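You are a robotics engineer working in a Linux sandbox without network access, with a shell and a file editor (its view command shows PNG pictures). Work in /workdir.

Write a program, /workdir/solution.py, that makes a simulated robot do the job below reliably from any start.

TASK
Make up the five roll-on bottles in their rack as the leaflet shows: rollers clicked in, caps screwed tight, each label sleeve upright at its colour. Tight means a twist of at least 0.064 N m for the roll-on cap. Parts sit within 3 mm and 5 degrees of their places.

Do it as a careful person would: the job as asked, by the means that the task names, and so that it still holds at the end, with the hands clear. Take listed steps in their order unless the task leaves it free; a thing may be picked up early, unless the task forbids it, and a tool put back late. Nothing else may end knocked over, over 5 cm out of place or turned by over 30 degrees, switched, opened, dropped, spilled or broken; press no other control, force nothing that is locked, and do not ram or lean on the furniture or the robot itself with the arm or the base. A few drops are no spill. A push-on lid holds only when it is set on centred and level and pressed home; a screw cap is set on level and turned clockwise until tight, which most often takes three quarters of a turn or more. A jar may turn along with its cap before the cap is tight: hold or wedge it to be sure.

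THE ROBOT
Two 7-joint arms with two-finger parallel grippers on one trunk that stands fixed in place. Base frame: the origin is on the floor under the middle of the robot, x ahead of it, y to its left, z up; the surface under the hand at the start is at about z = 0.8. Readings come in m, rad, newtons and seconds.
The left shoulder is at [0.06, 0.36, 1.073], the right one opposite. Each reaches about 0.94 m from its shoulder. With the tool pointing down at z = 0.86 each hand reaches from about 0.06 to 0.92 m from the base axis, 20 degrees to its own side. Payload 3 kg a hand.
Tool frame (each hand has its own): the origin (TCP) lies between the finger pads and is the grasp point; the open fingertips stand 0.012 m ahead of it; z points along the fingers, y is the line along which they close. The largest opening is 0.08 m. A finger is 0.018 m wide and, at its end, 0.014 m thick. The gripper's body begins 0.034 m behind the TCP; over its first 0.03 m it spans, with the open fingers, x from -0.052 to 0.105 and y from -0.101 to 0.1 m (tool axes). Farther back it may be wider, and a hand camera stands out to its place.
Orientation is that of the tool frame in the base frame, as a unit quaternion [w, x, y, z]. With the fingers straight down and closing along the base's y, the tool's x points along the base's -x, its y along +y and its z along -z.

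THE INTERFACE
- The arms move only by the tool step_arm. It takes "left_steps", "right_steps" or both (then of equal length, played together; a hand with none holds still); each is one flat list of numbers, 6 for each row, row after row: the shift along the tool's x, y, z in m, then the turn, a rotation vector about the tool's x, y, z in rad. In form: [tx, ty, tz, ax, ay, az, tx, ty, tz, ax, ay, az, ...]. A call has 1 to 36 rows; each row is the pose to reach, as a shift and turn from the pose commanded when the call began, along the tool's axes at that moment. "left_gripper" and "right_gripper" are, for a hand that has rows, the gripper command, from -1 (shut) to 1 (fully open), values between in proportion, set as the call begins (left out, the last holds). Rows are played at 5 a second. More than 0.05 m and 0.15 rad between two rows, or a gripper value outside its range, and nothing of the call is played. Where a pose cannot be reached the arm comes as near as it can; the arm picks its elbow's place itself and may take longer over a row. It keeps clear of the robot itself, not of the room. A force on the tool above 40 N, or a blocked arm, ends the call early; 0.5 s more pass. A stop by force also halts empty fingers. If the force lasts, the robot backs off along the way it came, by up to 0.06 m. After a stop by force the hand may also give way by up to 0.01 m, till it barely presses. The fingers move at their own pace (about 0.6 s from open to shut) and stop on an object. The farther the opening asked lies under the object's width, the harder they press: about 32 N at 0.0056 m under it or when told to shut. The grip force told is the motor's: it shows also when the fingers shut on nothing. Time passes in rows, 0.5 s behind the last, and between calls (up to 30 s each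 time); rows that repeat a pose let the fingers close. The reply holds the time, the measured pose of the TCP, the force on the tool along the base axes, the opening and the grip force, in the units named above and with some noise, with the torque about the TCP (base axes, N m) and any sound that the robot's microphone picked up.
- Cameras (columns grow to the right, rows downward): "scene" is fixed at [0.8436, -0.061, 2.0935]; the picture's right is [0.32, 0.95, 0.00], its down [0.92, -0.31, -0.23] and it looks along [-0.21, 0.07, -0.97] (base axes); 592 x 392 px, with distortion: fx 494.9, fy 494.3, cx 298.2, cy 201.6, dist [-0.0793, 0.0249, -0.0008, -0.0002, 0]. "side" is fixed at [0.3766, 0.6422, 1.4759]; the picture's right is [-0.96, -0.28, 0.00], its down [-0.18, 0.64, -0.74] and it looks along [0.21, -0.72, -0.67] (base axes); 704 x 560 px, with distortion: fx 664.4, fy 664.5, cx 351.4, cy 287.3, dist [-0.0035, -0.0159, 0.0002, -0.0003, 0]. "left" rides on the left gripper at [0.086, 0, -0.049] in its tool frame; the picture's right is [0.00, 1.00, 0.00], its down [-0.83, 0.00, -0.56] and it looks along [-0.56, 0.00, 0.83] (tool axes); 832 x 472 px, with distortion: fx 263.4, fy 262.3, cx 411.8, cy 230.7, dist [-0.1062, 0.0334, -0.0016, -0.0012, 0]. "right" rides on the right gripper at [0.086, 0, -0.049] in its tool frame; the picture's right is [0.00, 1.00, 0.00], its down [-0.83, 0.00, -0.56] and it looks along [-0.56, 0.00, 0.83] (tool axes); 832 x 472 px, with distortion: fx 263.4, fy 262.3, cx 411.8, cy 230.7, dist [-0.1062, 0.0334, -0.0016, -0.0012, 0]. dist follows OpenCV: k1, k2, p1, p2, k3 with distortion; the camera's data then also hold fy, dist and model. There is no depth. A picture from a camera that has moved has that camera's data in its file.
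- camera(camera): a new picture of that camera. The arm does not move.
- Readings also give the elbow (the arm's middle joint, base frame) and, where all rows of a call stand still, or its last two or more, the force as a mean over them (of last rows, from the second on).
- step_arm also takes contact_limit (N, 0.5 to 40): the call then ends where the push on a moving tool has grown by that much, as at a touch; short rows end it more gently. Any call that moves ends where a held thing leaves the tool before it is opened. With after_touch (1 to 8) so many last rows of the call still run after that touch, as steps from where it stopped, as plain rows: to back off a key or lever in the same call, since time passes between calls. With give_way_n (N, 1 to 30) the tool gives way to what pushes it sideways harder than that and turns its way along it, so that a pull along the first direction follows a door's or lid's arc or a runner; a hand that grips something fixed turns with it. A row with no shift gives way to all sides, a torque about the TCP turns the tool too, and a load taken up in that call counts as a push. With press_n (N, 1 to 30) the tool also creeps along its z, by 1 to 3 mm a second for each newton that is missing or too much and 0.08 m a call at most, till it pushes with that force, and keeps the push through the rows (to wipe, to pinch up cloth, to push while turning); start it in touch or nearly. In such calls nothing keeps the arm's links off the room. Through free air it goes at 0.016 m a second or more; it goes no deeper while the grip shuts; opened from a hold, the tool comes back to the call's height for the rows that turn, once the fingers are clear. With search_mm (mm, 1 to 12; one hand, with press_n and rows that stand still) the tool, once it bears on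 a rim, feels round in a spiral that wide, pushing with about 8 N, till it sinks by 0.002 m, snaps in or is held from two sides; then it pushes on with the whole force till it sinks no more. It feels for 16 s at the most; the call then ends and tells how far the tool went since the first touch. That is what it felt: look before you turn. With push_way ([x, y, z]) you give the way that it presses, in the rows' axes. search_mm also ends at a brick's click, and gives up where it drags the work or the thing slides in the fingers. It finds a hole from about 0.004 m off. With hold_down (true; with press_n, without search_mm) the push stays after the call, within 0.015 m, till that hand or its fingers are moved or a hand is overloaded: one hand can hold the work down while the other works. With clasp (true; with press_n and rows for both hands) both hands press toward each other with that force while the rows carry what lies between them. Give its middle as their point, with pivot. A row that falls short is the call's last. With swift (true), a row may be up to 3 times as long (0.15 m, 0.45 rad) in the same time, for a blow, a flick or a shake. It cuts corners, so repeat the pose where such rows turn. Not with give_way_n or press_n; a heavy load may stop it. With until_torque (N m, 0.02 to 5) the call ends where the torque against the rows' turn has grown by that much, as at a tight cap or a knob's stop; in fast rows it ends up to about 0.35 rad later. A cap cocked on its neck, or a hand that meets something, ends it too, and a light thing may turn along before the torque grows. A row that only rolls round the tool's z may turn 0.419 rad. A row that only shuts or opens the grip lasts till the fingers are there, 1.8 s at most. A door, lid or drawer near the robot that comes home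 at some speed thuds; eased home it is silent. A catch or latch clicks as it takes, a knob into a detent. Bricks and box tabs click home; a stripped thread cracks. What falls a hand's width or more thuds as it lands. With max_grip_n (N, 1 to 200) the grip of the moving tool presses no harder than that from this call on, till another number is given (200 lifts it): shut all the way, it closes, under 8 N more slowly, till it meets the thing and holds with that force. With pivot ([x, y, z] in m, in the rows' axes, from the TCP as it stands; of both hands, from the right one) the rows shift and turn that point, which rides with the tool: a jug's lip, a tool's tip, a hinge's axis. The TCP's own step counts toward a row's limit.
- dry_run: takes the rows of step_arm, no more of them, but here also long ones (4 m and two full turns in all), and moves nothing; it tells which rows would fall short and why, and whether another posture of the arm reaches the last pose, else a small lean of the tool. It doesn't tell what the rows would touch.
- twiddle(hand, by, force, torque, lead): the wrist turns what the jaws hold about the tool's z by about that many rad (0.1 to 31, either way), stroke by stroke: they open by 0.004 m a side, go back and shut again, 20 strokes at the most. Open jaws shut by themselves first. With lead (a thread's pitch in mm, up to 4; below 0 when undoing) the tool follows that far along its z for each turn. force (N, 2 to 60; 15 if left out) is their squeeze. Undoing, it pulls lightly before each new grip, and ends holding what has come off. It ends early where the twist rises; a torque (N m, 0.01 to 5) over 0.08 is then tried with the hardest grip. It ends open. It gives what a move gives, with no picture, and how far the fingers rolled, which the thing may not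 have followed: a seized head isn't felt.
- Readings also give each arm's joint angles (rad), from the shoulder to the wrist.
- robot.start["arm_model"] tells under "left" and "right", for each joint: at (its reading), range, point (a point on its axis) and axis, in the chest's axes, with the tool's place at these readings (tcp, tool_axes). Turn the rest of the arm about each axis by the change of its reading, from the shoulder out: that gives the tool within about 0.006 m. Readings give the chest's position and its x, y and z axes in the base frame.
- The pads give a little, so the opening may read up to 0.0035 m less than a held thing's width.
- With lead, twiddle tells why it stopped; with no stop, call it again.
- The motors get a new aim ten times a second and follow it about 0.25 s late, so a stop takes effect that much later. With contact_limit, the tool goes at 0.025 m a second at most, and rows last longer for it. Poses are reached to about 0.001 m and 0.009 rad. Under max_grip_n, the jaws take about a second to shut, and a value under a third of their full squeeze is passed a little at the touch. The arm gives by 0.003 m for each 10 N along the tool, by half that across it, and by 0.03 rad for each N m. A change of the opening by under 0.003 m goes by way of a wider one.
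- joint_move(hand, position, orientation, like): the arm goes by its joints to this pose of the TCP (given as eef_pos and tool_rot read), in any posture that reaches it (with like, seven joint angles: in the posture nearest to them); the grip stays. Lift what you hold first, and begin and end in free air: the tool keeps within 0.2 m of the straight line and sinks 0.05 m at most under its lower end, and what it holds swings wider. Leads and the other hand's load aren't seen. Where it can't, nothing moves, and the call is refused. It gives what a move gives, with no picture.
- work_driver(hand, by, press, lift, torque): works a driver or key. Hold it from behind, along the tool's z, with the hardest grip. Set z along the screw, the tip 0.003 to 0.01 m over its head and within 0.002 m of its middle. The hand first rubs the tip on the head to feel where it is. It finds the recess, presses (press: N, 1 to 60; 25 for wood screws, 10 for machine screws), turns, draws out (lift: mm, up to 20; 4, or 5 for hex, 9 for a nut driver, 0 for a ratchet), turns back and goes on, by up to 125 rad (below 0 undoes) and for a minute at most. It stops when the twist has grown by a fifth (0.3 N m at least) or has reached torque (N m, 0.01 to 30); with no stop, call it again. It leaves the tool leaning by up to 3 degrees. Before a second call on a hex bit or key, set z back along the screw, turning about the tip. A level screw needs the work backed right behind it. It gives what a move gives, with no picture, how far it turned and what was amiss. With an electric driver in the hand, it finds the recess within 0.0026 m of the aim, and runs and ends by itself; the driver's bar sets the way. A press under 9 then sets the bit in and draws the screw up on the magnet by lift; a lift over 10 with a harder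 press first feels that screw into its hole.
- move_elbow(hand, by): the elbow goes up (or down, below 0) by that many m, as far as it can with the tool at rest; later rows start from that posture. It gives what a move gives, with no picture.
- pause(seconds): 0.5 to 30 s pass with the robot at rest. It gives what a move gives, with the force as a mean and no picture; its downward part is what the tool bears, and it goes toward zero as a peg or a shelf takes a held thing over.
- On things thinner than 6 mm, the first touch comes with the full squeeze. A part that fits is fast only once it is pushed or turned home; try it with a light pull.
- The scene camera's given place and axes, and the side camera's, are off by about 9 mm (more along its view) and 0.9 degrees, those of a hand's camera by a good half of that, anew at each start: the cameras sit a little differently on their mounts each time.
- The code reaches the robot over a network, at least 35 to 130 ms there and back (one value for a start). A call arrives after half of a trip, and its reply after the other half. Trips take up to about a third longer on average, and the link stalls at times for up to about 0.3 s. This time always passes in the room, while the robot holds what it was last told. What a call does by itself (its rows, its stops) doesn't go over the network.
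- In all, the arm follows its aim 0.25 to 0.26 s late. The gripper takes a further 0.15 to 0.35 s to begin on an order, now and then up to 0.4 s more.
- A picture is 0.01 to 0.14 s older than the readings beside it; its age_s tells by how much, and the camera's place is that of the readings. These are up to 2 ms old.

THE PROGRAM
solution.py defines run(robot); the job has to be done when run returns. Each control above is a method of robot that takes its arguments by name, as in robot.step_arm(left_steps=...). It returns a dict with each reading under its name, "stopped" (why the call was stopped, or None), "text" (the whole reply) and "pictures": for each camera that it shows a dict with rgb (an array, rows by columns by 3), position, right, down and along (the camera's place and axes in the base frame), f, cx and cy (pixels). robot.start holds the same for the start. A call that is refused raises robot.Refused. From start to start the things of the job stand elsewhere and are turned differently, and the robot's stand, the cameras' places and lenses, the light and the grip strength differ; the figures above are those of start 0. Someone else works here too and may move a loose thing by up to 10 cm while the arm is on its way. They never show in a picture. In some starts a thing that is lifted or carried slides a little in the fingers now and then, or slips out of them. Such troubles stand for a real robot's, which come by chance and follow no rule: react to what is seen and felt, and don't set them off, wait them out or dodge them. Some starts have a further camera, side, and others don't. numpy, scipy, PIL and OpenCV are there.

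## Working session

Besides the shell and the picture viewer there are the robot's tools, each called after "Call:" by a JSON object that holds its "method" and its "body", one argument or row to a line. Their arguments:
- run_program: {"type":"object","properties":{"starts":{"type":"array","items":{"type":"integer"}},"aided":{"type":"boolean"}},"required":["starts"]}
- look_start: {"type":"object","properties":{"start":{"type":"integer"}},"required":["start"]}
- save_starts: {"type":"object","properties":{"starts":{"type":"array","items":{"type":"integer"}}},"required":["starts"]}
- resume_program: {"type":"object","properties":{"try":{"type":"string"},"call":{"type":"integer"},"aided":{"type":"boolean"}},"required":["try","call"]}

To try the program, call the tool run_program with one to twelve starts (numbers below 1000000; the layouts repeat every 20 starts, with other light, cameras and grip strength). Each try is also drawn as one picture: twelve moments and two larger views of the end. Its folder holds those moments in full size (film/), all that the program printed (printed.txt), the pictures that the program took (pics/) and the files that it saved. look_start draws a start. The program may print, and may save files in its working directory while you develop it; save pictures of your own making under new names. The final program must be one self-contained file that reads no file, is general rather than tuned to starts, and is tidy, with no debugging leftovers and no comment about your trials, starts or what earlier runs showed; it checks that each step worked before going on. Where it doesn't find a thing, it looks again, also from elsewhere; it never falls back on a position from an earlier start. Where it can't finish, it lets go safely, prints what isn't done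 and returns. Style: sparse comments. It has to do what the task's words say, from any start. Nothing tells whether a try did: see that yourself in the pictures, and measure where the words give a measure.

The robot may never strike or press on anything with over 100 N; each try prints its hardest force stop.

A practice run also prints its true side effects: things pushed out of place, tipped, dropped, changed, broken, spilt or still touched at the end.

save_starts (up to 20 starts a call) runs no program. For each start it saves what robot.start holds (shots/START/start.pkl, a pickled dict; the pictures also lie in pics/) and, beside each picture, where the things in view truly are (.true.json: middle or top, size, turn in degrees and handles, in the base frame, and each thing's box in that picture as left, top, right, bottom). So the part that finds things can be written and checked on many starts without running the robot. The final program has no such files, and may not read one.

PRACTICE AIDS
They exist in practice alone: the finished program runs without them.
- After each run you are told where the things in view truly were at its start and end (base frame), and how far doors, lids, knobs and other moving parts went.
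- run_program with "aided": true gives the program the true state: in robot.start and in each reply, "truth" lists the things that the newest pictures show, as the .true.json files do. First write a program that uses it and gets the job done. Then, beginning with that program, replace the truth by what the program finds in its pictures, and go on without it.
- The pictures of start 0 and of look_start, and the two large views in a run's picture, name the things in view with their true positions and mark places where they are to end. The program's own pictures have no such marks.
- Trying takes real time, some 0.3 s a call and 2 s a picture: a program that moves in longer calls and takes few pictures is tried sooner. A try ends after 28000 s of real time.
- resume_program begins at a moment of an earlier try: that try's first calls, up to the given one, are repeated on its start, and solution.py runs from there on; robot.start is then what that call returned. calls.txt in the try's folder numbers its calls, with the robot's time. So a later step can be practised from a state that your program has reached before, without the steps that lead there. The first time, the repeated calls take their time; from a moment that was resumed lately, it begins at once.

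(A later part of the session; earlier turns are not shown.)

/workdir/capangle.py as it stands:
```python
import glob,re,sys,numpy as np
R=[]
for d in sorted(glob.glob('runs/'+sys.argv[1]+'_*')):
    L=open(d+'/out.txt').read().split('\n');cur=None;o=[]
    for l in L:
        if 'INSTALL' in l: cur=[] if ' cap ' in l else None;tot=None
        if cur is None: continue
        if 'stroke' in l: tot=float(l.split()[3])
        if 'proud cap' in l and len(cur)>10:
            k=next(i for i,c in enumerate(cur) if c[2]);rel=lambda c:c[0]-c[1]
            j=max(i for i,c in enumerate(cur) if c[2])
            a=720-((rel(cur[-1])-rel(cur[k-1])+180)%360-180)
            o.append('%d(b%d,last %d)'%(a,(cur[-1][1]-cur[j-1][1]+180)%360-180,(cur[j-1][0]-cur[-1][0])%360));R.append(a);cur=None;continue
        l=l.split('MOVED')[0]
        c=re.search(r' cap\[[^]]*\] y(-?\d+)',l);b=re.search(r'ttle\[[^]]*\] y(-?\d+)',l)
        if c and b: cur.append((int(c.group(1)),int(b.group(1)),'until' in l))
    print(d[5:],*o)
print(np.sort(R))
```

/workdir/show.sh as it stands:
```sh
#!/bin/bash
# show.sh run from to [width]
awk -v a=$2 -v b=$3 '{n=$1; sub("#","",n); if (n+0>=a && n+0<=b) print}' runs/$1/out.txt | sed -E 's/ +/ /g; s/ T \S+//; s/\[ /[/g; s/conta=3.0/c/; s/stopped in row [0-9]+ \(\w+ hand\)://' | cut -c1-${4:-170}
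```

Call:
{"method": "run_program", "body": {
  "starts": [140,141,142,144,147,148,153,156,158,159],
  "aided": true
}}

```text
start 140: the program ran to its end; ended at 1657 s after 922 calls; force stops 0; side effects: none; picture: runs/037_start140/film.png
truly, at the start (base frame, m): bottle rack middle [0.71, 0.001, 0.814], turned -95.0 degrees; roll-on bottle middle [0.606, 0.111, 0.834], turned 7.0 degrees; purple label sleeve middle [0.614, -0.076, 0.813], turned -91.0 degrees; roll-on bottle middle [0.572, 0.317, 0.834], turned -3.0 degrees; green label sleeve middle [0.546, 0.143, 0.813], turned 60.0 degrees; roll-on bottle middle [0.697, 0.177, 0.834], turned -48.0 degrees; yellow label sleeve middle [0.618, -0.152, 0.813], turned -88.0 degrees; roll-on bottle middle [0.626, 0.267, 0.834], turned -54.0 degrees; pink label sleeve middle [0.618, -0.014, 0.813], turned -83.0 degrees; roll-on bottle middle [0.694, 0.32, 0.834], turned 174.0 degrees; blue label sleeve middle [0.625, 0.058, 0.813], turned -81.0 degrees; roller insert middle [0.521, 0.013, 0.812], turned -92.0 degrees; roll-on cap middle [0.545, -0.134, 0.816], turned -62.0 degrees; roller insert middle [0.671, 0.233, 0.812], turned -124.0 degrees; roll-on cap middle [0.514, -0.233, 0.816], turned 37.0 degrees; roller insert middle [0.652, 0.174, 0.812], turned -43.0 degrees
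truly, at the end (base frame, m): bottle rack middle [0.71, 0.0, 0.814], turned -96.0 degrees; roll-on bottle middle [0.708, -0.1, 0.842], turned -2.0 degrees; purple label sleeve middle [0.729, 0.099, 0.841], turned -6.0 degrees; roll-on bottle middle [0.723, 0.05, 0.842], turned 5.0 degrees; green label sleeve middle [0.723, 0.05, 0.841], turned 110.0 degrees; roll-on bottle middle [0.713, -0.05, 0.842], turned -8.0 degrees; yellow label sleeve middle [0.718, 0.0, 0.841], turned -35.0 degrees; roll-on bottle middle [0.718, 0.0, 0.842], turned -38.0 degrees; pink label sleeve middle [0.712, -0.05, 0.841], turned -16.0 degrees; roll-on bottle middle [0.729, 0.099, 0.842], turned 142.0 degrees; blue label sleeve middle [0.707, -0.1, 0.841], turned -26.0 degrees; roller insert middle [0.719, 0.0, 0.88], turned -111.0 degrees; roll-on cap middle [0.723, 0.05, 0.881], turned -82.0 degrees; roller insert middle [0.729, 0.099, 0.88], turned -154.0 degrees; roll-on cap middle [0.719, 0.0, 0.881], turned -118.0 degrees; roller insert middle [0.723, 0.05, 0.88], turned -66.0 degrees
Setback: the bottle is not in the fingers.
Setback: the bottle is not where it was seen.
Setback: the roller is not in the fingers.
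Setback: the cap is not in the fingers.
Setback: the purple sleeve is not between the fingers.
Setback: the pink sleeve is not in the fingers.
All five bottles are made up.

start 141: the program ran to its end; ended at 1699 s after 920 calls; force stops 0; side effects: none; picture: runs/037_start141/film.png
truly, at the start (base frame, m): bottle rack middle [0.722, 0.103, 0.814], turned -93.0 degrees; roll-on bottle middle [0.565, 0.326, 0.834], turned 81.0 degrees; purple label sleeve middle [0.616, 0.046, 0.813], turned 71.0 degrees; roll-on bottle middle [0.552, 0.405, 0.834], turned 63.0 degrees; green label sleeve middle [0.59, 0.27, 0.813], turned 176.0 degrees; roll-on bottle middle [0.623, 0.346, 0.834], turned -91.0 degrees; yellow label sleeve middle [0.624, -0.013, 0.813], turned -107.0 degrees; roll-on bottle middle [0.683, 0.273, 0.834], turned -56.0 degrees; pink label sleeve middle [0.62, 0.126, 0.813], turned -7.0 degrees; roll-on bottle middle [0.713, 0.391, 0.834], turned -126.0 degrees; blue label sleeve middle [0.641, 0.198, 0.813], turned 129.0 degrees; roller insert middle [0.56, 0.45, 0.812], turned -98.0 degrees; roll-on cap middle [0.547, -0.05, 0.816], turned 79.0 degrees; roller insert middle [0.565, -0.091, 0.812], turned 70.0 degrees; roll-on cap middle [0.643, -0.306, 0.816], turned 115.0 degrees; roller insert middle [0.68, -0.06, 0.812], turned 76.0 degrees
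truly, at the end (base frame, m): bottle rack middle [0.724, 0.103, 0.814], turned -93.0 degrees; roll-on bottle middle [0.727, 0.003, 0.842], turned 28.0 degrees; purple label sleeve middle [0.738, 0.202, 0.841], turned 42.0 degrees; roll-on bottle middle [0.735, 0.153, 0.842], turned 88.0 degrees; green label sleeve middle [0.735, 0.153, 0.841], turned -136.0 degrees; roll-on bottle middle [0.732, 0.102, 0.842], turned -83.0 degrees; yellow label sleeve middle [0.732, 0.102, 0.841], turned -57.0 degrees; roll-on bottle middle [0.73, 0.053, 0.842], turned -120.0 degrees; pink label sleeve middle [0.729, 0.053, 0.841], turned 39.0 degrees; roll-on bottle middle [0.738, 0.202, 0.842], turned -139.0 degrees; blue label sleeve middle [0.727, 0.002, 0.841], turned 178.0 degrees; roller insert middle [0.738, 0.202, 0.88], turned -110.0 degrees; roll-on cap middle [0.732, 0.102, 0.881], turned 102.0 degrees; roller insert middle [0.732, 0.102, 0.88], turned 81.0 degrees; roll-on cap middle [0.727, 0.003, 0.881], turned 109.0 degrees; roller insert middle [0.73, 0.053, 0.88], turned -26.0 degrees
Setback: the bottle is not in the fingers.
Setback: the roller is not in the fingers.
Setback: the roller is not between the fingers.
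Setback: the cap is not in the fingers.
Setback: the yellow sleeve is not in the fingers.
Setback: the yellow sleeve is not in the fingers.
All five bottles are made up.

start 142: the program ran to its end; ended at 882 s after 437 calls; force stops 0; side effects: none; picture: runs/037_start142/film.png
truly, at the start (base frame, m): bottle rack middle [0.733, -0.029, 0.814], turned -88.0 degrees; roll-on bottle middle [0.55, 0.226, 0.834], turned -136.0 degrees; purple label sleeve middle [0.62, -0.062, 0.813], turned 156.0 degrees; roll-on bottle middle [0.582, 0.28, 0.834], turned 26.0 degrees; green label sleeve middle [0.617, 0.11, 0.813], turned -89.0 degrees; roll-on bottle middle [0.607, 0.228, 0.834], turned 55.0 degrees; yellow label sleeve middle [0.554, -0.155, 0.813], turned 18.0 degrees; roll-on bottle middle [0.72, 0.163, 0.834], turned -82.0 degrees; pink label sleeve middle [0.635, -0.004, 0.813], turned -77.0 degrees; roll-on bottle middle [0.681, 0.213, 0.834], turned 109.0 degrees; blue label sleeve middle [0.642, 0.048, 0.813], turned -85.0 degrees; roller insert middle [0.67, -0.078, 0.812], turned 145.0 degrees; roll-on cap middle [0.535, -0.229, 0.816], turned -104.0 degrees; roller insert middle [0.57, 0.164, 0.812], turned -98.0 degrees; roll-on cap middle [0.578, -0.262, 0.816], turned 91.0 degrees; roller insert middle [0.706, 0.26, 0.812], turned 163.0 degrees
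truly, at the end (base frame, m): bottle rack middle [0.735, -0.039, 0.814], turned -88.0 degrees; roll-on bottle middle [0.746, -0.138, 0.842], turned -137.0 degrees; purple label sleeve middle [0.62, -0.062, 0.813], turned 156.0 degrees; roll-on bottle middle [0.745, -0.089, 0.842], turned -11.0 degrees; green label sleeve middle [0.617, 0.11, 0.813], turned -89.0 degrees; roll-on bottle middle [0.743, -0.039, 0.842], turned 26.0 degrees; yellow label sleeve middle [0.554, -0.155, 0.813], turned 18.0 degrees; roll-on bottle middle [0.742, 0.011, 0.842], turned -28.0 degrees; pink label sleeve middle [0.635, -0.004, 0.813], turned -77.0 degrees; roll-on bottle middle [0.74, 0.061, 0.842], turned 109.0 degrees; blue label sleeve middle [0.642, 0.048, 0.813], turned -85.0 degrees; roller insert middle [0.745, -0.089, 0.88], turned 145.0 degrees; roll-on cap middle [0.535, -0.229, 0.816], turned -104.0 degrees; roller insert middle [0.74, 0.061, 0.88], turned -98.0 degrees; roll-on cap middle [0.578, -0.262, 0.816], turned 91.0 degrees; roller insert middle [0.767, 0.134, 0.808], turned -144.0 degrees
Setback: the bottle is not in the fingers.
Setback: the roller is not in the fingers.
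Setback: a roller is out of reach.
Setback: a roller is out of reach.
Setback: a roller is out of reach.
Setback: a roller is out of reach.
Setback: a roller is out of reach.
Setback: a roller is out of reach.
Setback: a roller is out of reach.
Not done: roller at yellow, cap at purple, cap at green, cap at yellow, cap at pink, cap at blue, sleeve at purple, sleeve at green, sleeve at yellow, sleeve at pink, sleeve at blue

start 144: the program ran to its end; ended at 1707 s after 940 calls; force stops 0; side effects: none; picture: runs/037_start144/film.png
truly, at the start (base frame, m): bottle rack middle [0.777, 0.086, 0.814], turned -91.0 degrees; roll-on bottle middle [0.623, 0.333, 0.834], turned 9.0 degrees; purple label sleeve middle [0.68, 0.051, 0.813], turned -83.0 degrees; roll-on bottle middle [0.681, 0.299, 0.834], turned -95.0 degrees; green label sleeve middle [0.665, 0.203, 0.813], turned -80.0 degrees; roll-on bottle middle [0.669, 0.36, 0.834], turned 176.0 degrees; yellow label sleeve middle [0.709, -0.034, 0.813], turned -93.0 degrees; roll-on bottle middle [0.782, 0.352, 0.834], turned 98.0 degrees; pink label sleeve middle [0.683, 0.1, 0.813], turned -90.0 degrees; roll-on bottle middle [0.731, 0.368, 0.834], turned -140.0 degrees; blue label sleeve middle [0.696, 0.155, 0.813], turned 3.0 degrees; roller insert middle [0.584, 0.007, 0.812], turned 27.0 degrees; roll-on cap middle [0.585, -0.105, 0.816], turned 26.0 degrees; roller insert middle [0.788, 0.306, 0.812], turned -14.0 degrees; roll-on cap middle [0.676, -0.18, 0.816], turned 47.0 degrees; roller insert middle [0.604, 0.241, 0.812], turned 65.0 degrees
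truly, at the end (base frame, m): bottle rack middle [0.765, 0.077, 0.814], turned -91.0 degrees; roll-on bottle middle [0.771, -0.023, 0.842], turned -35.0 degrees; purple label sleeve middle [0.775, 0.177, 0.841], turned -160.0 degrees; roll-on bottle middle [0.773, 0.028, 0.842], turned -150.0 degrees; green label sleeve middle [0.775, 0.128, 0.841], turned -122.0 degrees; roll-on bottle middle [0.773, 0.077, 0.842], turned 143.0 degrees; yellow label sleeve middle [0.773, 0.077, 0.841], turned -102.0 degrees; roll-on bottle middle [0.775, 0.177, 0.842], turned 80.0 degrees; pink label sleeve middle [0.773, 0.028, 0.841], turned -160.0 degrees; roll-on bottle middle [0.775, 0.128, 0.842], turned 168.0 degrees; blue label sleeve middle [0.771, -0.023, 0.841], turned 45.0 degrees; roller insert middle [0.771, -0.023, 0.88], turned 80.0 degrees; roll-on cap middle [0.775, 0.128, 0.881], turned 62.0 degrees; roller insert middle [0.775, 0.177, 0.88], turned -9.0 degrees; roll-on cap middle [0.773, 0.028, 0.881], turned 84.0 degrees; roller insert middle [0.775, 0.128, 0.88], turned 57.0 degrees
Setback: the bottle is not in the fingers.
Setback: the roller is not between the fingers.
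Setback: the roller is not in the fingers.
Setback: the cap is not in the fingers.
Setback: the yellow sleeve is not in the fingers.
All five bottles are made up.

start 147: the program ran to its end; ended at 659 s after 318 calls; force stops 0; side effects: none; picture: runs/037_start147/film.png
truly, at the start (base frame, m): bottle rack middle [0.736, 0.039, 0.814], turned -90.0 degrees; roll-on bottle middle [0.596, 0.321, 0.834], turned -111.0 degrees; purple label sleeve middle [0.628, -0.018, 0.813], turned -95.0 degrees; roll-on bottle middle [0.54, 0.246, 0.834], turned -137.0 degrees; green label sleeve middle [0.609, 0.196, 0.813], turned -90.0 degrees; roll-on bottle middle [0.597, 0.262, 0.834], turned 47.0 degrees; yellow label sleeve middle [0.624, -0.075, 0.813], turned -121.0 degrees; roll-on bottle middle [0.672, 0.273, 0.834], turned -51.0 degrees; pink label sleeve middle [0.615, 0.049, 0.813], turned 164.0 degrees; roll-on bottle middle [0.744, 0.234, 0.834], turned -142.0 degrees; blue label sleeve middle [0.656, 0.16, 0.813], turned -81.0 degrees; roller insert middle [0.562, 0.197, 0.812], turned 161.0 degrees; roll-on cap middle [0.599, -0.179, 0.816], turned 155.0 degrees; roller insert middle [0.683, 0.227, 0.812], turned -92.0 degrees; roll-on cap middle [0.588, -0.348, 0.816], turned -70.0 degrees; roller insert middle [0.574, -0.064, 0.812], turned 128.0 degrees
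truly, at the end (base frame, m): bottle rack middle [0.735, 0.038, 0.814], turned -90.0 degrees; roll-on bottle middle [0.742, 0.039, 0.842], turned -117.0 degrees; purple label sleeve middle [0.628, -0.018, 0.813], turned -95.0 degrees; roll-on bottle middle [0.742, -0.062, 0.842], turned -137.0 degrees; green label sleeve middle [0.608, 0.195, 0.813], turned -89.0 degrees; roll-on bottle middle [0.552, 0.24, 0.812], turned -113.0 degrees; yellow label sleeve middle [0.624, -0.075, 0.813], turned -121.0 degrees; roll-on bottle middle [0.742, 0.088, 0.842], turned -87.0 degrees; pink label sleeve middle [0.615, 0.049, 0.813], turned 164.0 degrees; roll-on bottle middle [0.744, 0.138, 0.842], turned -143.0 degrees; blue label sleeve middle [0.656, 0.16, 0.813], turned -81.0 degrees; roller insert middle [0.562, 0.197, 0.812], turned 161.0 degrees; roll-on cap middle [0.599, -0.179, 0.816], turned 155.0 degrees; roller insert middle [0.709, 0.237, 0.812], turned -52.0 degrees; roll-on cap middle [0.588, -0.348, 0.816], turned -70.0 degrees; roller insert middle [0.574, -0.064, 0.812], turned 128.0 degrees
Setback: the bottle is not in the fingers.
Setback: the right arm stopped short: None.
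Setback: the right arm stopped short: None.
Setback: the right arm stopped short: None.
Setback: the right arm stopped short: None.
Setback: the right arm stopped short: None.
Setback: the right arm stopped short: None.
Not done: bottle at pink, roller at purple, roller at green, roller at yellow, roller at pink, roller at blue, cap at purple, cap at green, cap at yellow, cap at pink, cap at blue, sleeve at purple, sleeve at green, sleeve at yellow, sleeve at pink, sleeve at blue

start 148: the program ran to its end; ended at 1841 s after 1012 calls; force stops 0; side effects: none; picture: runs/037_start148/film.png
truly, at the start (base frame, m): bottle rack middle [0.731, -0.003, 0.814], turned -89.0 degrees; roll-on bottle middle [0.584, 0.294, 0.834], turned 133.0 degrees; purple label sleeve middle [0.659, -0.055, 0.813], turned -81.0 degrees; roll-on bottle middle [0.537, 0.291, 0.834], turned -95.0 degrees; green label sleeve middle [0.545, 0.153, 0.813], turned 27.0 degrees; roll-on bottle middle [0.692, 0.314, 0.834], turned 168.0 degrees; yellow label sleeve middle [0.649, -0.149, 0.813], turned -64.0 degrees; roll-on bottle middle [0.669, 0.218, 0.834], turned -98.0 degrees; pink label sleeve middle [0.651, 0.007, 0.813], turned 71.0 degrees; roll-on bottle middle [0.767, 0.249, 0.834], turned -74.0 degrees; blue label sleeve middle [0.646, 0.166, 0.813], turned -54.0 degrees; roller insert middle [0.713, -0.201, 0.812], turned 67.0 degrees; roll-on cap middle [0.555, -0.154, 0.816], turned -8.0 degrees; roller insert middle [0.753, 0.176, 0.812], turned -123.0 degrees; roll-on cap middle [0.608, -0.374, 0.816], turned -5.0 degrees; roller insert middle [0.646, 0.051, 0.812], turned -18.0 degrees
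truly, at the end (base frame, m): bottle rack middle [0.733, -0.003, 0.814], turned -90.0 degrees; roll-on bottle middle [0.741, -0.053, 0.842], turned 165.0 degrees; purple label sleeve middle [0.741, 0.096, 0.841], turned -45.0 degrees; roll-on bottle middle [0.742, -0.103, 0.842], turned -123.0 degrees; green label sleeve middle [0.74, 0.046, 0.841], turned 69.0 degrees; roll-on bottle middle [0.74, 0.047, 0.842], turned -169.0 degrees; yellow label sleeve middle [0.741, -0.003, 0.841], turned -27.0 degrees; roll-on bottle middle [0.741, -0.003, 0.842], turned -144.0 degrees; pink label sleeve middle [0.741, -0.053, 0.841], turned 106.0 degrees; roll-on bottle middle [0.74, 0.096, 0.842], turned -102.0 degrees; blue label sleeve middle [0.742, -0.103, 0.841], turned -90.0 degrees; roller insert middle [0.741, -0.053, 0.88], turned 46.0 degrees; roll-on cap middle [0.74, 0.096, 0.881], turned -24.0 degrees; roller insert middle [0.74, 0.096, 0.88], turned -179.0 degrees; roll-on cap middle [0.741, -0.053, 0.881], turned -43.0 degrees; roller insert middle [0.74, 0.047, 0.88], turned 87.0 degrees
Setback: the bottle is not in the fingers.
Setback: the roller is not between the fingers.
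Setback: the roller is not in the fingers.
Setback: the cap is not in the fingers.
Setback: the green sleeve is not in the fingers.
All five bottles are made up.

start 153: the program ran to its end; ended at 1688 s after 867 calls; force stops 0; side effects: none; picture: runs/037_start153/film.png
truly, at the start (base frame, m): bottle rack middle [0.732, 0.056, 0.814], turned -87.0 degrees; roll-on bottle middle [0.541, 0.197, 0.834], turned 115.0 degrees; purple label sleeve middle [0.638, 0.0, 0.813], turned -89.0 degrees; roll-on bottle middle [0.533, 0.318, 0.834], turned 141.0 degrees; green label sleeve middle [0.655, 0.178, 0.813], turned -91.0 degrees; roll-on bottle middle [0.55, 0.255, 0.834], turned 127.0 degrees; yellow label sleeve middle [0.627, -0.071, 0.813], turned -100.0 degrees; roll-on bottle middle [0.726, 0.23, 0.834], turned -21.0 degrees; pink label sleeve middle [0.658, 0.048, 0.813], turned -92.0 degrees; roll-on bottle middle [0.669, 0.286, 0.834], turned 58.0 degrees; blue label sleeve middle [0.635, 0.118, 0.813], turned -76.0 degrees; roller insert middle [0.595, 0.076, 0.812], turned 30.0 degrees; roll-on cap middle [0.581, -0.243, 0.816], turned -85.0 degrees; roller insert middle [0.645, -0.241, 0.812], turned 74.0 degrees; roll-on cap middle [0.602, -0.328, 0.816], turned -34.0 degrees; roller insert middle [0.756, -0.118, 0.812], turned -90.0 degrees
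truly, at the end (base frame, m): bottle rack middle [0.733, 0.054, 0.814], turned -87.0 degrees; roll-on bottle middle [0.746, -0.046, 0.842], turned 104.0 degrees; purple label sleeve middle [0.735, 0.154, 0.841], turned 2.0 degrees; roll-on bottle middle [0.742, 0.054, 0.842], turned 83.0 degrees; green label sleeve middle [0.739, 0.104, 0.841], turned -138.0 degrees; roll-on bottle middle [0.744, 0.004, 0.842], turned 80.0 degrees; yellow label sleeve middle [0.741, 0.054, 0.841], turned 175.0 degrees; roll-on bottle middle [0.735, 0.154, 0.842], turned -31.0 degrees; pink label sleeve middle [0.744, 0.003, 0.841], turned -116.0 degrees; roll-on bottle middle [0.739, 0.104, 0.842], turned 14.0 degrees; blue label sleeve middle [0.746, -0.046, 0.841], turned -111.0 degrees; roller insert middle [0.742, 0.054, 0.88], turned -3.0 degrees; roll-on cap middle [0.742, 0.054, 0.881], turned -137.0 degrees; roller insert middle [0.744, 0.004, 0.88], turned 66.0 degrees; roll-on cap middle [0.746, -0.046, 0.88], turned -59.0 degrees; roller insert middle [0.746, -0.046, 0.88], turned -87.0 degrees
Setback: the bottle is not in the fingers.
Setback: the roller is not in the fingers.
Setback: the cap is not between the fingers.
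Setback: the cap is not in the fingers.
Setback: the yellow sleeve is not in the fingers.
All five bottles are made up.

start 156: the program ran to its end; ended at 1831 s after 977 calls; force stops 0; side effects: none; picture: runs/037_start156/film.png
truly, at the start (base frame, m): bottle rack middle [0.782, 0.111, 0.814], turned -93.0 degrees; roll-on bottle middle [0.636, 0.246, 0.834], turned 13.0 degrees; purple label sleeve middle [0.662, 0.028, 0.813], turned -150.0 degrees; roll-on bottle middle [0.688, 0.427, 0.834], turned -51.0 degrees; green label sleeve middle [0.743, 0.293, 0.813], turned -82.0 degrees; roll-on bottle middle [0.693, 0.277, 0.834], turned 29.0 degrees; yellow label sleeve middle [0.66, -0.037, 0.813], turned -93.0 degrees; roll-on bottle middle [0.795, 0.284, 0.834], turned -34.0 degrees; pink label sleeve middle [0.708, 0.22, 0.813], turned -68.0 degrees; roll-on bottle middle [0.68, 0.362, 0.834], turned 179.0 degrees; blue label sleeve middle [0.698, 0.106, 0.813], turned -61.0 degrees; roller insert middle [0.59, 0.304, 0.812], turned -30.0 degrees; roll-on cap middle [0.62, -0.098, 0.816], turned -56.0 degrees; roller insert middle [0.748, 0.346, 0.812], turned 80.0 degrees; roll-on cap middle [0.637, -0.169, 0.816], turned -106.0 degrees; roller insert middle [0.706, -0.268, 0.812], turned 123.0 degrees
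truly, at the end (base frame, m): bottle rack middle [0.767, 0.119, 0.814], turned -93.0 degrees; roll-on bottle middle [0.77, 0.018, 0.842], turned 31.0 degrees; purple label sleeve middle [0.78, 0.219, 0.841], turned -103.0 degrees; roll-on bottle middle [0.78, 0.218, 0.842], turned -67.0 degrees; green label sleeve middle [0.777, 0.168, 0.841], turned 2.0 degrees; roll-on bottle middle [0.772, 0.069, 0.842], turned 55.0 degrees; yellow label sleeve middle [0.775, 0.118, 0.841], turned -46.0 degrees; roll-on bottle middle [0.777, 0.168, 0.842], turned -18.0 degrees; pink label sleeve middle [0.772, 0.069, 0.841], turned 126.0 degrees; roll-on bottle middle [0.775, 0.118, 0.842], turned -171.0 degrees; blue label sleeve middle [0.771, 0.018, 0.841], turned -13.0 degrees; roller insert middle [0.77, 0.018, 0.88], turned 3.0 degrees; roll-on cap middle [0.78, 0.218, 0.881], turned -64.0 degrees; roller insert middle [0.78, 0.218, 0.88], turned 29.0 degrees; roll-on cap middle [0.777, 0.168, 0.881], turned -69.0 degrees; roller insert middle [0.772, 0.069, 0.88], turned 100.0 degrees
Setback: the bottle is not in the fingers.
Setback: the roller is not in the fingers.
Setback: a roller is out of reach.
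Setback: the cap is not in the fingers.
Setback: the yellow sleeve is not in the fingers.
All five bottles are made up.

start 158: the program ran to its end; ended at 1885 s after 994 calls; force stops 0; side effects: none; picture: runs/037_start158/film.png
truly, at the start (base frame, m): bottle rack middle [0.778, 0.0, 0.814], turned -90.0 degrees; roll-on bottle middle [0.621, 0.162, 0.834], turned -70.0 degrees; purple label sleeve middle [0.671, -0.066, 0.813], turned -65.0 degrees; roll-on bottle middle [0.67, 0.183, 0.834], turned -78.0 degrees; green label sleeve middle [0.694, 0.118, 0.813], turned -172.0 degrees; roll-on bottle middle [0.691, 0.314, 0.834], turned 40.0 degrees; yellow label sleeve middle [0.703, -0.142, 0.813], turned -90.0 degrees; roll-on bottle middle [0.739, 0.199, 0.834], turned 160.0 degrees; pink label sleeve middle [0.702, 0.007, 0.813], turned -77.0 degrees; roll-on bottle middle [0.809, 0.255, 0.834], turned 5.0 degrees; blue label sleeve middle [0.707, 0.061, 0.813], turned -81.0 degrees; roller insert middle [0.591, -0.188, 0.812], turned 65.0 degrees; roll-on cap middle [0.652, -0.239, 0.816], turned -89.0 degrees; roller insert middle [0.736, 0.304, 0.812], turned -96.0 degrees; roll-on cap middle [0.618, -0.339, 0.816], turned 155.0 degrees; roller insert middle [0.626, 0.207, 0.812], turned -77.0 degrees
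truly, at the end (base frame, m): bottle rack middle [0.756, 0.012, 0.814], turned -90.0 degrees; roll-on bottle middle [0.765, -0.087, 0.842], turned -81.0 degrees; purple label sleeve middle [0.764, 0.113, 0.841], turned -22.0 degrees; roll-on bottle middle [0.764, 0.063, 0.842], turned -56.0 degrees; green label sleeve middle [0.764, 0.063, 0.841], turned -79.0 degrees; roll-on bottle middle [0.764, -0.038, 0.842], turned 160.0 degrees; yellow label sleeve middle [0.764, 0.013, 0.841], turned -131.0 degrees; roll-on bottle middle [0.765, 0.013, 0.842], turned 139.0 degrees; pink label sleeve middle [0.764, -0.037, 0.841], turned -131.0 degrees; roll-on bottle middle [0.764, 0.112, 0.842], turned -18.0 degrees; blue label sleeve middle [0.765, -0.088, 0.841], turned -105.0 degrees; roller insert middle [0.764, 0.063, 0.88], turned 45.0 degrees; roll-on cap middle [0.764, 0.112, 0.881], turned -62.0 degrees; roller insert middle [0.764, 0.112, 0.88], turned -120.0 degrees; roll-on cap middle [0.765, -0.087, 0.881], turned 151.0 degrees; roller insert middle [0.765, 0.013, 0.88], turned -78.0 degrees
Setback: the pink sleeve is not in the fingers.
Setback: the bottle is not in the fingers.
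Setback: the roller is not in the fingers.
Setback: the cap is not in the fingers.
Setback: the blue sleeve is not in the fingers.
All five bottles are made up.

start 159: the program ran to its end; ended at 1738 s after 923 calls; force stops 0; side effects: none; picture: runs/037_start159/film.png
truly, at the start (base frame, m): bottle rack middle [0.728, 0.1, 0.814], turned -90.0 degrees; roll-on bottle middle [0.623, 0.282, 0.834], turned -88.0 degrees; purple label sleeve middle [0.642, 0.048, 0.813], turned -84.0 degrees; roll-on bottle middle [0.554, 0.354, 0.834], turned 149.0 degrees; green label sleeve middle [0.656, 0.222, 0.813], turned 106.0 degrees; roll-on bottle middle [0.755, 0.298, 0.834], turned 13.0 degrees; yellow label sleeve middle [0.677, -0.086, 0.813], turned -105.0 degrees; roll-on bottle middle [0.65, 0.337, 0.834], turned -125.0 degrees; pink label sleeve middle [0.636, 0.103, 0.813], turned -87.0 degrees; roll-on bottle middle [0.686, 0.39, 0.834], turned 136.0 degrees; blue label sleeve middle [0.606, 0.184, 0.813], turned -80.0 degrees; roller insert middle [0.511, 0.026, 0.812], turned 91.0 degrees; roll-on cap middle [0.549, -0.07, 0.816], turned -33.0 degrees; roller insert middle [0.547, 0.295, 0.812], turned 180.0 degrees; roll-on cap middle [0.608, -0.069, 0.816], turned -20.0 degrees; roller insert middle [0.545, -0.163, 0.812], turned -1.0 degrees
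truly, at the end (base frame, m): bottle rack middle [0.726, 0.096, 0.814], turned -90.0 degrees; roll-on bottle middle [0.735, -0.003, 0.842], turned -86.0 degrees; purple label sleeve middle [0.734, 0.196, 0.841], turned 6.0 degrees; roll-on bottle middle [0.734, 0.046, 0.842], turned 82.0 degrees; green label sleeve middle [0.734, 0.146, 0.841], turned 160.0 degrees; roll-on bottle middle [0.734, 0.146, 0.842], turned -56.0 degrees; yellow label sleeve middle [0.734, 0.096, 0.841], turned -158.0 degrees; roll-on bottle middle [0.734, 0.096, 0.842], turned 177.0 degrees; pink label sleeve middle [0.734, 0.046, 0.841], turned -46.0 degrees; roll-on bottle middle [0.734, 0.196, 0.842], turned 118.0 degrees; blue label sleeve middle [0.735, -0.004, 0.841], turned -126.0 degrees; roller insert middle [0.734, 0.096, 0.88], turned 75.0 degrees; roll-on cap middle [0.734, 0.146, 0.881], turned -69.0 degrees; roller insert middle [0.735, -0.003, 0.88], turned 124.0 degrees; roll-on cap middle [0.734, 0.196, 0.881], turned -29.0 degrees; roller insert middle [0.734, 0.046, 0.88], turned -44.0 degrees
Setback: something is in the way at the roller.
Setback: something is in the way at the roller.
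Setback: the bottle is not in the fingers.
Setback: something is in the way at the roller.
Setback: the roller is not in the fingers.
Setback: the roller is not between the fingers.
Setback: the cap is not in the fingers.
Setback: the pink sleeve is not in the fingers.
All five bottles are made up.
```

```bash
cd /workdir && cp tmp/final_033.py solution.py
```

```text
(no output)
```

```bash
cd /workdir && python - 037 < capangle.py; grep -nE "^#.*(RELAY|SETBACK|DROP|INSTALL)" runs/037_start147/out.txt | cut -c1-130
```

```text
037_start140 712(b-11,last 11) 710(b-2,last 2)
037_start141 715(b1,last 1) 713(b-3,last 3)
037_start142
037_start144 718(b-4,last 4) 712(b0,last 1)
037_start147
037_start148 713(b-1,last 2) 711(b0,last 1)
037_start153 714(b0,last 1) 719(b-6,last 6)
037_start156 714(b0,last 1) 713(b0,last 2)
037_start158 713(b0,last 1) 711(b-1,last 2)
037_start159 712(b0,last 1) 712(b-2,last 2)
[710 711 711 712 712 712 712 713 713 713 713 714 714 715 718 719]
47:#37 p15 INSTALL left bottle 0 [743.58 233.18 800.1 ] [-0.  0. -1.]
73:#58 p19 INSTALL left bottle 1 [671.75 272.93 800.1 ] [-0.  0. -1.]
99:#79 p23 INSTALL right bottle 4 [540.01 245.99 800.1 ] [-0.  0. -1.]
130:#105 p27 INSTALL left bottle 2 [595.96 320.59 800.1 ] [-0.  0. -1.]
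164:#133 p32 INSTALL left bottle 3 [597.57 261.48 800.1 ] [-0.  0. -1.]
179:#146 p34 DROP bottle [608.4 241.2 960.2]
182:#148 p34 SETBACK the bottle is not in the fingers
210:#166 p42 RELAY right bottle [621.78 203.57 812.1 ] [579.84 216.59 812.1 ]
230:#184 p45 INSTALL right bottle 3 [579.84 216.59 812.1 ] [-0.59  0.   -0.81]
234:#187 p46 SETBACK the right arm stopped short: None
264:#207 p54 INSTALL right bottle 3 [583.16 225.56 812.1 ] [-0.59  0.   -0.81]
270:#212 p55 SETBACK the right arm stopped short: None
302:#234 p63 INSTALL right bottle 3 [583.11 225.94 812.1 ] [-0.59  0.   -0.81]
308:#239 p64 SETBACK the right arm stopped short: None
337:#258 p72 INSTALL right bottle 3 [582.57 226.17 812.1 ] [-0.59  0.   -0.81]
344:#264 p73 SETBACK the right arm stopped short: None
376:#286 p81 INSTALL right bottle 3 [583.19 225.67 812.1 ] [-0.59  0.   -0.81]
382:#291 p82 SETBACK the right arm stopped short: None
412:#311 p90 INSTALL right bottle 3 [583.26 226.41 812.1 ] [-0.59  0.   -0.81]
418:#316 p91 SETBACK the right arm stopped short: None
```

```bash
cd /workdir && ./show.sh 037_start147 166 213 260 | grep -v found; ./show.sh 037_start147 311 320 260 | grep -v found
```

```text
#166 p42 rack [-0.12 -0.04 0. ] -0.04
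#166 p42 RELAY right bottle [621.78 203.57 812.1 ] [579.84 216.59 812.1 ]
 167 t303 r [671. 220.1 934.5] 0.29 0.35 F [0.4 0. -0.3] g30.5 ttle[-18 -6 -122] y108 t90
#168 p43 sight bottle [619.93 202.81 812.1 ] [-1.85 -0.76 0. ] 1.01
 169 t305 r [668.7 217.4 845.1] 0.31 0.35 F [-0.8 0.4 -0.1] g30.5 ttle[-16 -3 -33] y108 t90
 170 t306 r [669. 218.3 843.2] 0.31 0.35 F [-0.4 -0.3 -0.2] g30.5 ttle[-16 -4 -31] y108 t90
 171 t308 r [669.7 218. 819.3] 0.31 0.35 F [0.2 0.3 -0.1] g30.5 c ttle[-17 -4 -7] y108 t90
#172 p44 between bottle 0.0
 173 t309 r [668.8 218. 819.9] 0.31 0.35 F [-0.2 0.1 -0.1] g30.5 ttle[-16 -4 -8] y108 t90
 174 t310 r [669.6 218.9 819.6] 0.31 0.35 F [0.4 0.5 0.2] g30.5 ttle[-17 -5 -8] y108 t90
 175 t311 r [669.1 218.1 819.3] 0.31 0.35 F [-0.5 0.6 0.4] g30.5 ttle[-16 -4 -7] y108 t90
 176 t312 r [669.2 218.8 819.6] 0.31 0.35 F [0. -0.5 0. ] g30.5 ttle[-16 -5 -8] y108 t90
 177 t314 r [669.2 218.8 819.6] 0.31 0.35 F [0.2 -0.1 0.1] g22.6 ttle[-16 -5 -8] y108 t90
#177 p44 load [51.24 0. -10.79] [-0.94 0. 0.34] 22.6
 178 t318 r [568.9 232.9 943.3] 2.10 0.36 F [-0.5 1.1 -0.6] g22.6 ttle[8 -15 -7] y-150 t90
 179 t320 r [531.9 234.8 942.7] 2.75 0.35 F [0.3 -0.1 0.5] g22.6 ttle[16 -7 -8] y-112 t90
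 180 t325 r [532.6 237.7 845.3] 2.75 0.35 F [-0.1 0.2 0.1] g23.0 c ttle[15 -7 -7] y-112 t90
 181 t326 r [532.2 236.9 834.7] 2.75 0.35 F [-0.5 -0.1 -0.1] g23.0 c ttle[16 -7 -8] y-112 t90
#182 p45 held bottle -5.59 0.67 23.0
 183 t328 r [531.7 236.1 821.8] 2.75 0.34 F [-0.1 0.2 0.7] g23.0 conta=2 ttle[15 -6 -8] y-112 t90
 184 t330 r [531.7 236.1 821.9] 2.75 0.35 F [-0.4 -0.8 0.1] g48.8 MOVED roll-on bottle[0.552, 0.24, 0.812] y-113 t90
#184 p45 INSTALL right bottle 3 [579.84 216.59 812.1 ] [-0.59 0. -0.81]
 185 t334 r [530.1 235.6 951.4] 2.75 -0.42 F [-0.4 0.3 0.1] g30.8 right hand out of reach, approached as far as the arm can: row 13 (row 13: the arm would meet the other arm; short by 0.0 m and 0.052 rad)
#186 p46 sight bottle [582.99 226.82 812.1 ] [3.15 10.23 0. ] 1.08
 187 t335 r [529.9 235.6 951.4] 2.75 -0.42 F [0.9 0.6 0.1] g30.8 right hand out of reach, approached as far as the arm can: row 1 (row 1: the arm would meet the other arm; short by 0.003 m and 0.105 rad)
#187 p46 SETBACK the right arm stopped short: None
 188 t337 r [529.9 235.6 951.4] 2.75 -0.42 F [0.2 0.9 -0.3] g34.8
 189 t342 r [530.1 -164.5 959.9] 1.07 -0.00 F [-0.2 -0.6 0.1] g79.8
 190 t344 r [530.6 -349.5 957.9] 0.30 0.00 F [-0.5 -0.2 -0.4] g79.8
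 192 t346 r [525.4 -211. 960. ] 0.30 -0.00 F [0.6 0. -0.3] g79.8
 194 t348 r [533.5 -70.3 960. ] 0.30 -0.00 F [0. 0.1 1.5] g79.8
 196 t350 r [706.3 0.6 970.2] 0.00 -0.15 F [0.6 0. -0.2] g79.8
 198 t354 r [415.6 -421. 1070.3] 0.00 0.01 F [0.6 0.6 -0.5] g79.8
 199 t355 r [420.7 -419.8 1073.1] -0.01 -0.00 F [-0.3 0.6 -0.4] g79.8
 200 t357 l [529.7 348.6 960.4] -0.30 0.00 F [1. 1.1 -0.3] g80.1
 202 t359 l [531.2 209.9 961.2] -0.30 0.00 F [0.3 0.3 -0.3] g80.1
 204 t362 l [531.1 72. 959.7] -0.30 -0.01 F [0. -0.1 -1.1] g80.1
 206 t364 l [703.9 76.8 969.2] -0.00 -0.15 F [0.4 -0.2 -0.9] g80.1
#207 p54 rack [0.26 -0.25 0. ] -0.03
#207 p54 INSTALL right bottle 3 [583.16 225.56 812.1 ] [-0.59 0. -0.81]
 208 t386 l [416.4 420.1 1071.6] 0.00 0.00 F [-0.1 -0.3 0.7] g80.1
 209 t391 r [514.5 127.4 975.6] 2.25 0.01 F [0. 0.3 -0.8] g31.5
 210 t394 r [533.5 244.6 952.8] 2.74 -0.39 F [0.2 0.3 -0.1] g31.5 right hand out of reach, approached as far as the arm can: row 9 (row 9: the arm would meet the other arm; short by 0.0 m and 0.087 rad) ttle[19 -5 -141] y-113 t90
#211 p55 sight bottle [583.02 226.54 812.1 ] [-0.15 0.98 0. ] 1.14
 212 t395 r [533.4 244.7 952.8] 2.74 -0.39 F [0.1 -0.2 0. ] g31.5 right hand out of reach, approached as far as the arm can: row 1 (row 1: the arm would meet the other arm; short by 0.001 m and 0.105 rad) ttle[19 -5 -141] y-113 t90
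#212 p55 SETBACK the right arm stopped short: None
 213 t396 r [533.4 244.6 952.8] 2.74 -0.39 F [0.2 -0.5 -0.2] g35.5 ttle[19 -5 -141] y-113 t90
#311 p90 rack [0.17 0.1 0. ] 0.01
#311 p90 INSTALL right bottle 3 [583.26 226.41 812.1 ] [-0.59 0. -0.81]
 312 t644 l [418.9 420.4 1075.1] 0.00 -0.01 F [-0.5 0.6 0.4] g80.1
 313 t650 r [513.1 128.1 972.4] 2.24 -0.00 F [1.2 0.5 -0.5] g31.2
 314 t652 r [536.4 246.8 952.9] 2.73 -0.37 F [-0.9 1.1 0.2] g31.2 right hand out of reach, approached as far as the arm can: row 9 (row 9: the arm would meet the other arm; short by 0.001 m and 0.087 rad) ttle[16 -7 -141] y-113 t90
#315 p91 sight bottle [582.6 226.78 812.1 ] [-0.66 0.37 0. ] 1.12
 316 t653 r [536.5 246.5 952.7] 2.73 -0.37 F [-0.2 -0.5 -0.3] g31.2 right hand out of reach, approached as far as the arm can: row 1 (row 1: the arm would meet the other arm; short by 0.0 m and 0.122 rad) ttle[16 -7 -141] y-113 t90
#316 p91 SETBACK the right arm stopped short: None
 317 t658 r [439.5 -299.1 1052.8] 0.50 -0.06 F [0. 0.1 0.1] g31.2
 318 t659 r [421.7 -418.7 1071.5] -0.01 -0.00 F [-0.2 0.8 -0.2] g31.2
```

View /workdir/runs/037_start147/film.png

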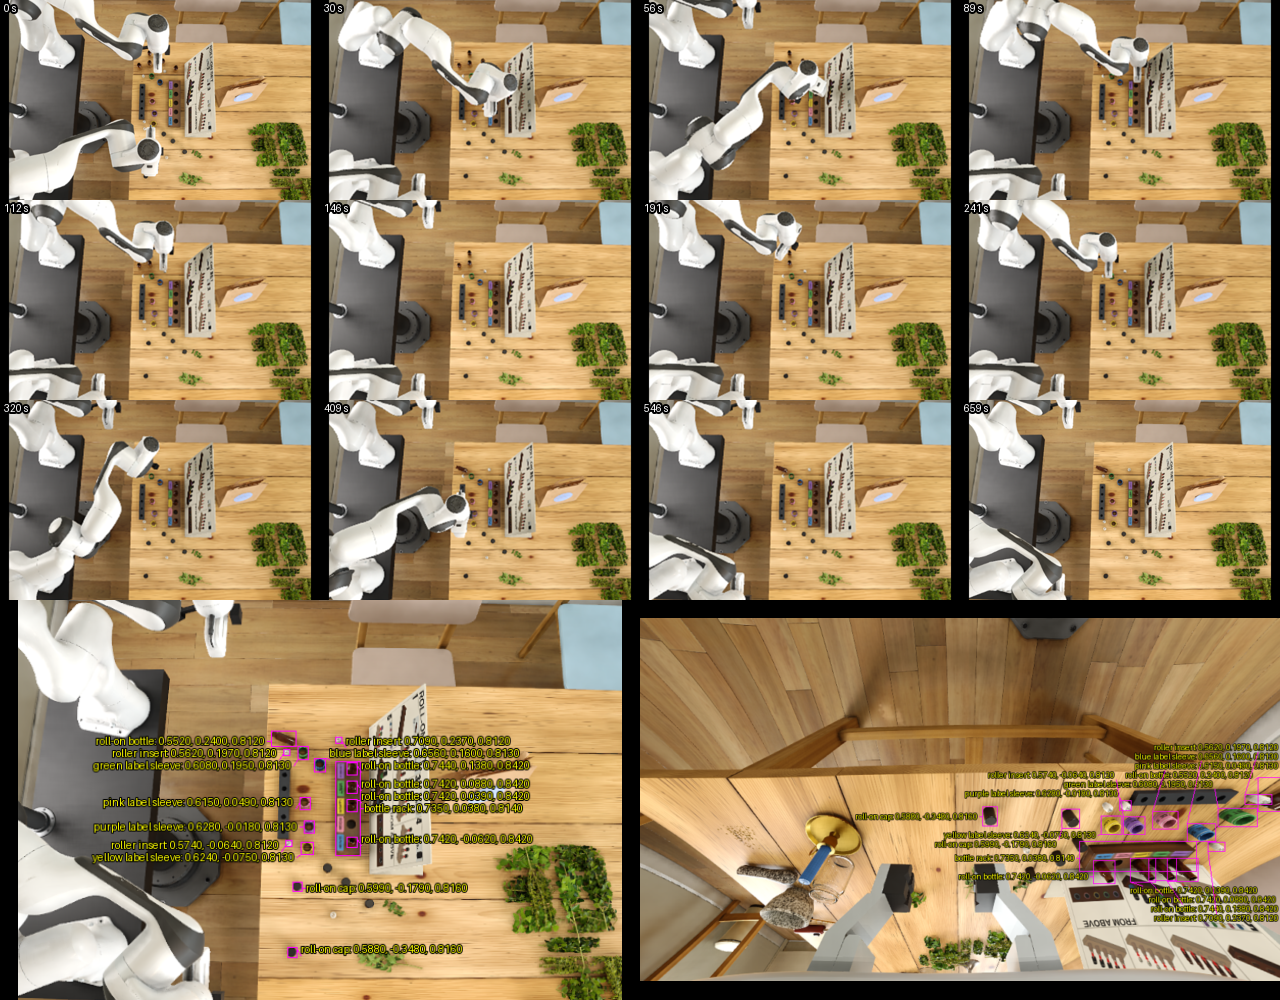

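```bash
cd /workdir && grep -ho "out of reach, approached.*" runs/02[3-9]*/out.txt runs/03*/out.txt | sed -E 's/[0-9.]+/N/g; s/\).*//; s/.*\(//' | sort | uniq -c | sort -rn | head; grep -H "stopped short" runs/02[0-9]*/printed.txt runs/03*/printed.txt | cut -c1-170 | uniq -c; grep -c "meet the other" runs/02[3-9]*/out.txt runs/03*/out.txt | grep -v ":0"; grep -E "^#.*(RELAY|SETBACK|DROP|PULL)" runs/037_start142/out.txt | cut -c1-130; grep -E "^#.*(RELAY|SETBACK|DROP|PULL)" runs/037_start159/out.txt | cut -c1-130;  grep -E "^#.*(RELAY|SETBACK|DROP|PULL)" runs/037_start156/out.txt | cut -c1-130
```

```text
     12 row N: the arm would meet the other arm; short by N m and N rad
      5 row N: the arm is stretched; short by N m and N rad
      6 runs/037_start147/printed.txt:Setback: the right arm stopped short: None.
runs/037_start147/out.txt:12
#119 p29 DROP bottle [627.2 191.  959. ]
#121 p29 SETBACK the bottle is not in the fingers
#191 p47 DROP roller [709.6 238.4 929.9]
#193 p47 SETBACK the roller is not in the fingers
#310 p71 PULL [  0. -14.   0.]
#323 p73 SETBACK a roller is out of reach
#343 p81 SETBACK a roller is out of reach
#361 p89 SETBACK a roller is out of reach
#380 p97 SETBACK a roller is out of reach
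#398 p105 SETBACK a roller is out of reach
#417 p113 SETBACK a roller is out of reach
#436 p121 SETBACK a roller is out of reach
#125 p31 RELAY left roller [753.83 256.16 800.2 ] [713.32 282.25 800.2 ]
#130 p33 SETBACK something is in the way at the roller
#148 p41 RELAY left roller [753.66 256.13 800.2 ] [703.32 282.43 800.2 ]
#155 p43 SETBACK something is in the way at the roller
#184 p53 DROP bottle [690.  108.4 958.2]
#186 p53 SETBACK the bottle is not in the fingers
#203 p61 RELAY left roller [753.42 256.39 800.2 ] [713.09 282.41 800.2 ]
#210 p63 SETBACK something is in the way at the roller
#228 p71 RELAY left roller [753.65 256.14 800.2 ] [713.09 282.37 800.2 ]
#295 p84 DROP roller [546.5 295.3 930.8]
#297 p84 SETBACK the roller is not in the fingers
#321 p94 SETBACK the roller is not between the fingers
#409 p114 RELAY left roller [554.69 298.07 808.  ] [584.37 273.7  808.  ]
#452 p123 DROP cap [607.3 -69.4 937.7]
#454 p123 SETBACK the cap is not in the fingers
#864 p169 DROP pink [634.8 102.9 933.8]
#866 p169 SETBACK the pink sleeve is not in the fingers
#38 p15 PULL [-18.  10.   0.]
#38 p15 RELAY left pink [708.42 220.39 800.1 ] [667.7  184.28 800.1 ]
#57 p18 PULL [-18.  10.   0.]
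#149 p35 DROP bottle [701.4 255.5 959.4]
#151 p35 SETBACK the bottle is not in the fingers
#268 p62 DROP roller [589.3 305.5 933.3]
#270 p62 SETBACK the roller is not in the fingers
#338 p78 RELAY right roller [ 706.06 -267.94  800.1 ] [ 667.1  -125.72  800.1 ]
#380 p85 SETBACK a roller is out of reach
#398 p93 RELAY left roller [601.47 290.49 807.9 ] [605.1  334.72 807.9 ]
#691 p116 RELAY right cap [ 766.94 -215.52  800.1 ] [ 667.1  -135.28  800.1 ]
#717 p121 DROP cap [ 669.6 -136.6  914.8]
#719 p121 SETBACK the cap is not in the fingers
#737 p129 RELAY left cap [ 682.51 -141.29  812.1 ] [ 643.1  -175.28  812.1 ]
#916 p154 DROP yellow [660.4 -35.6 907.6]
#918 p154 SETBACK the yellow sleeve is not in the fingers
```

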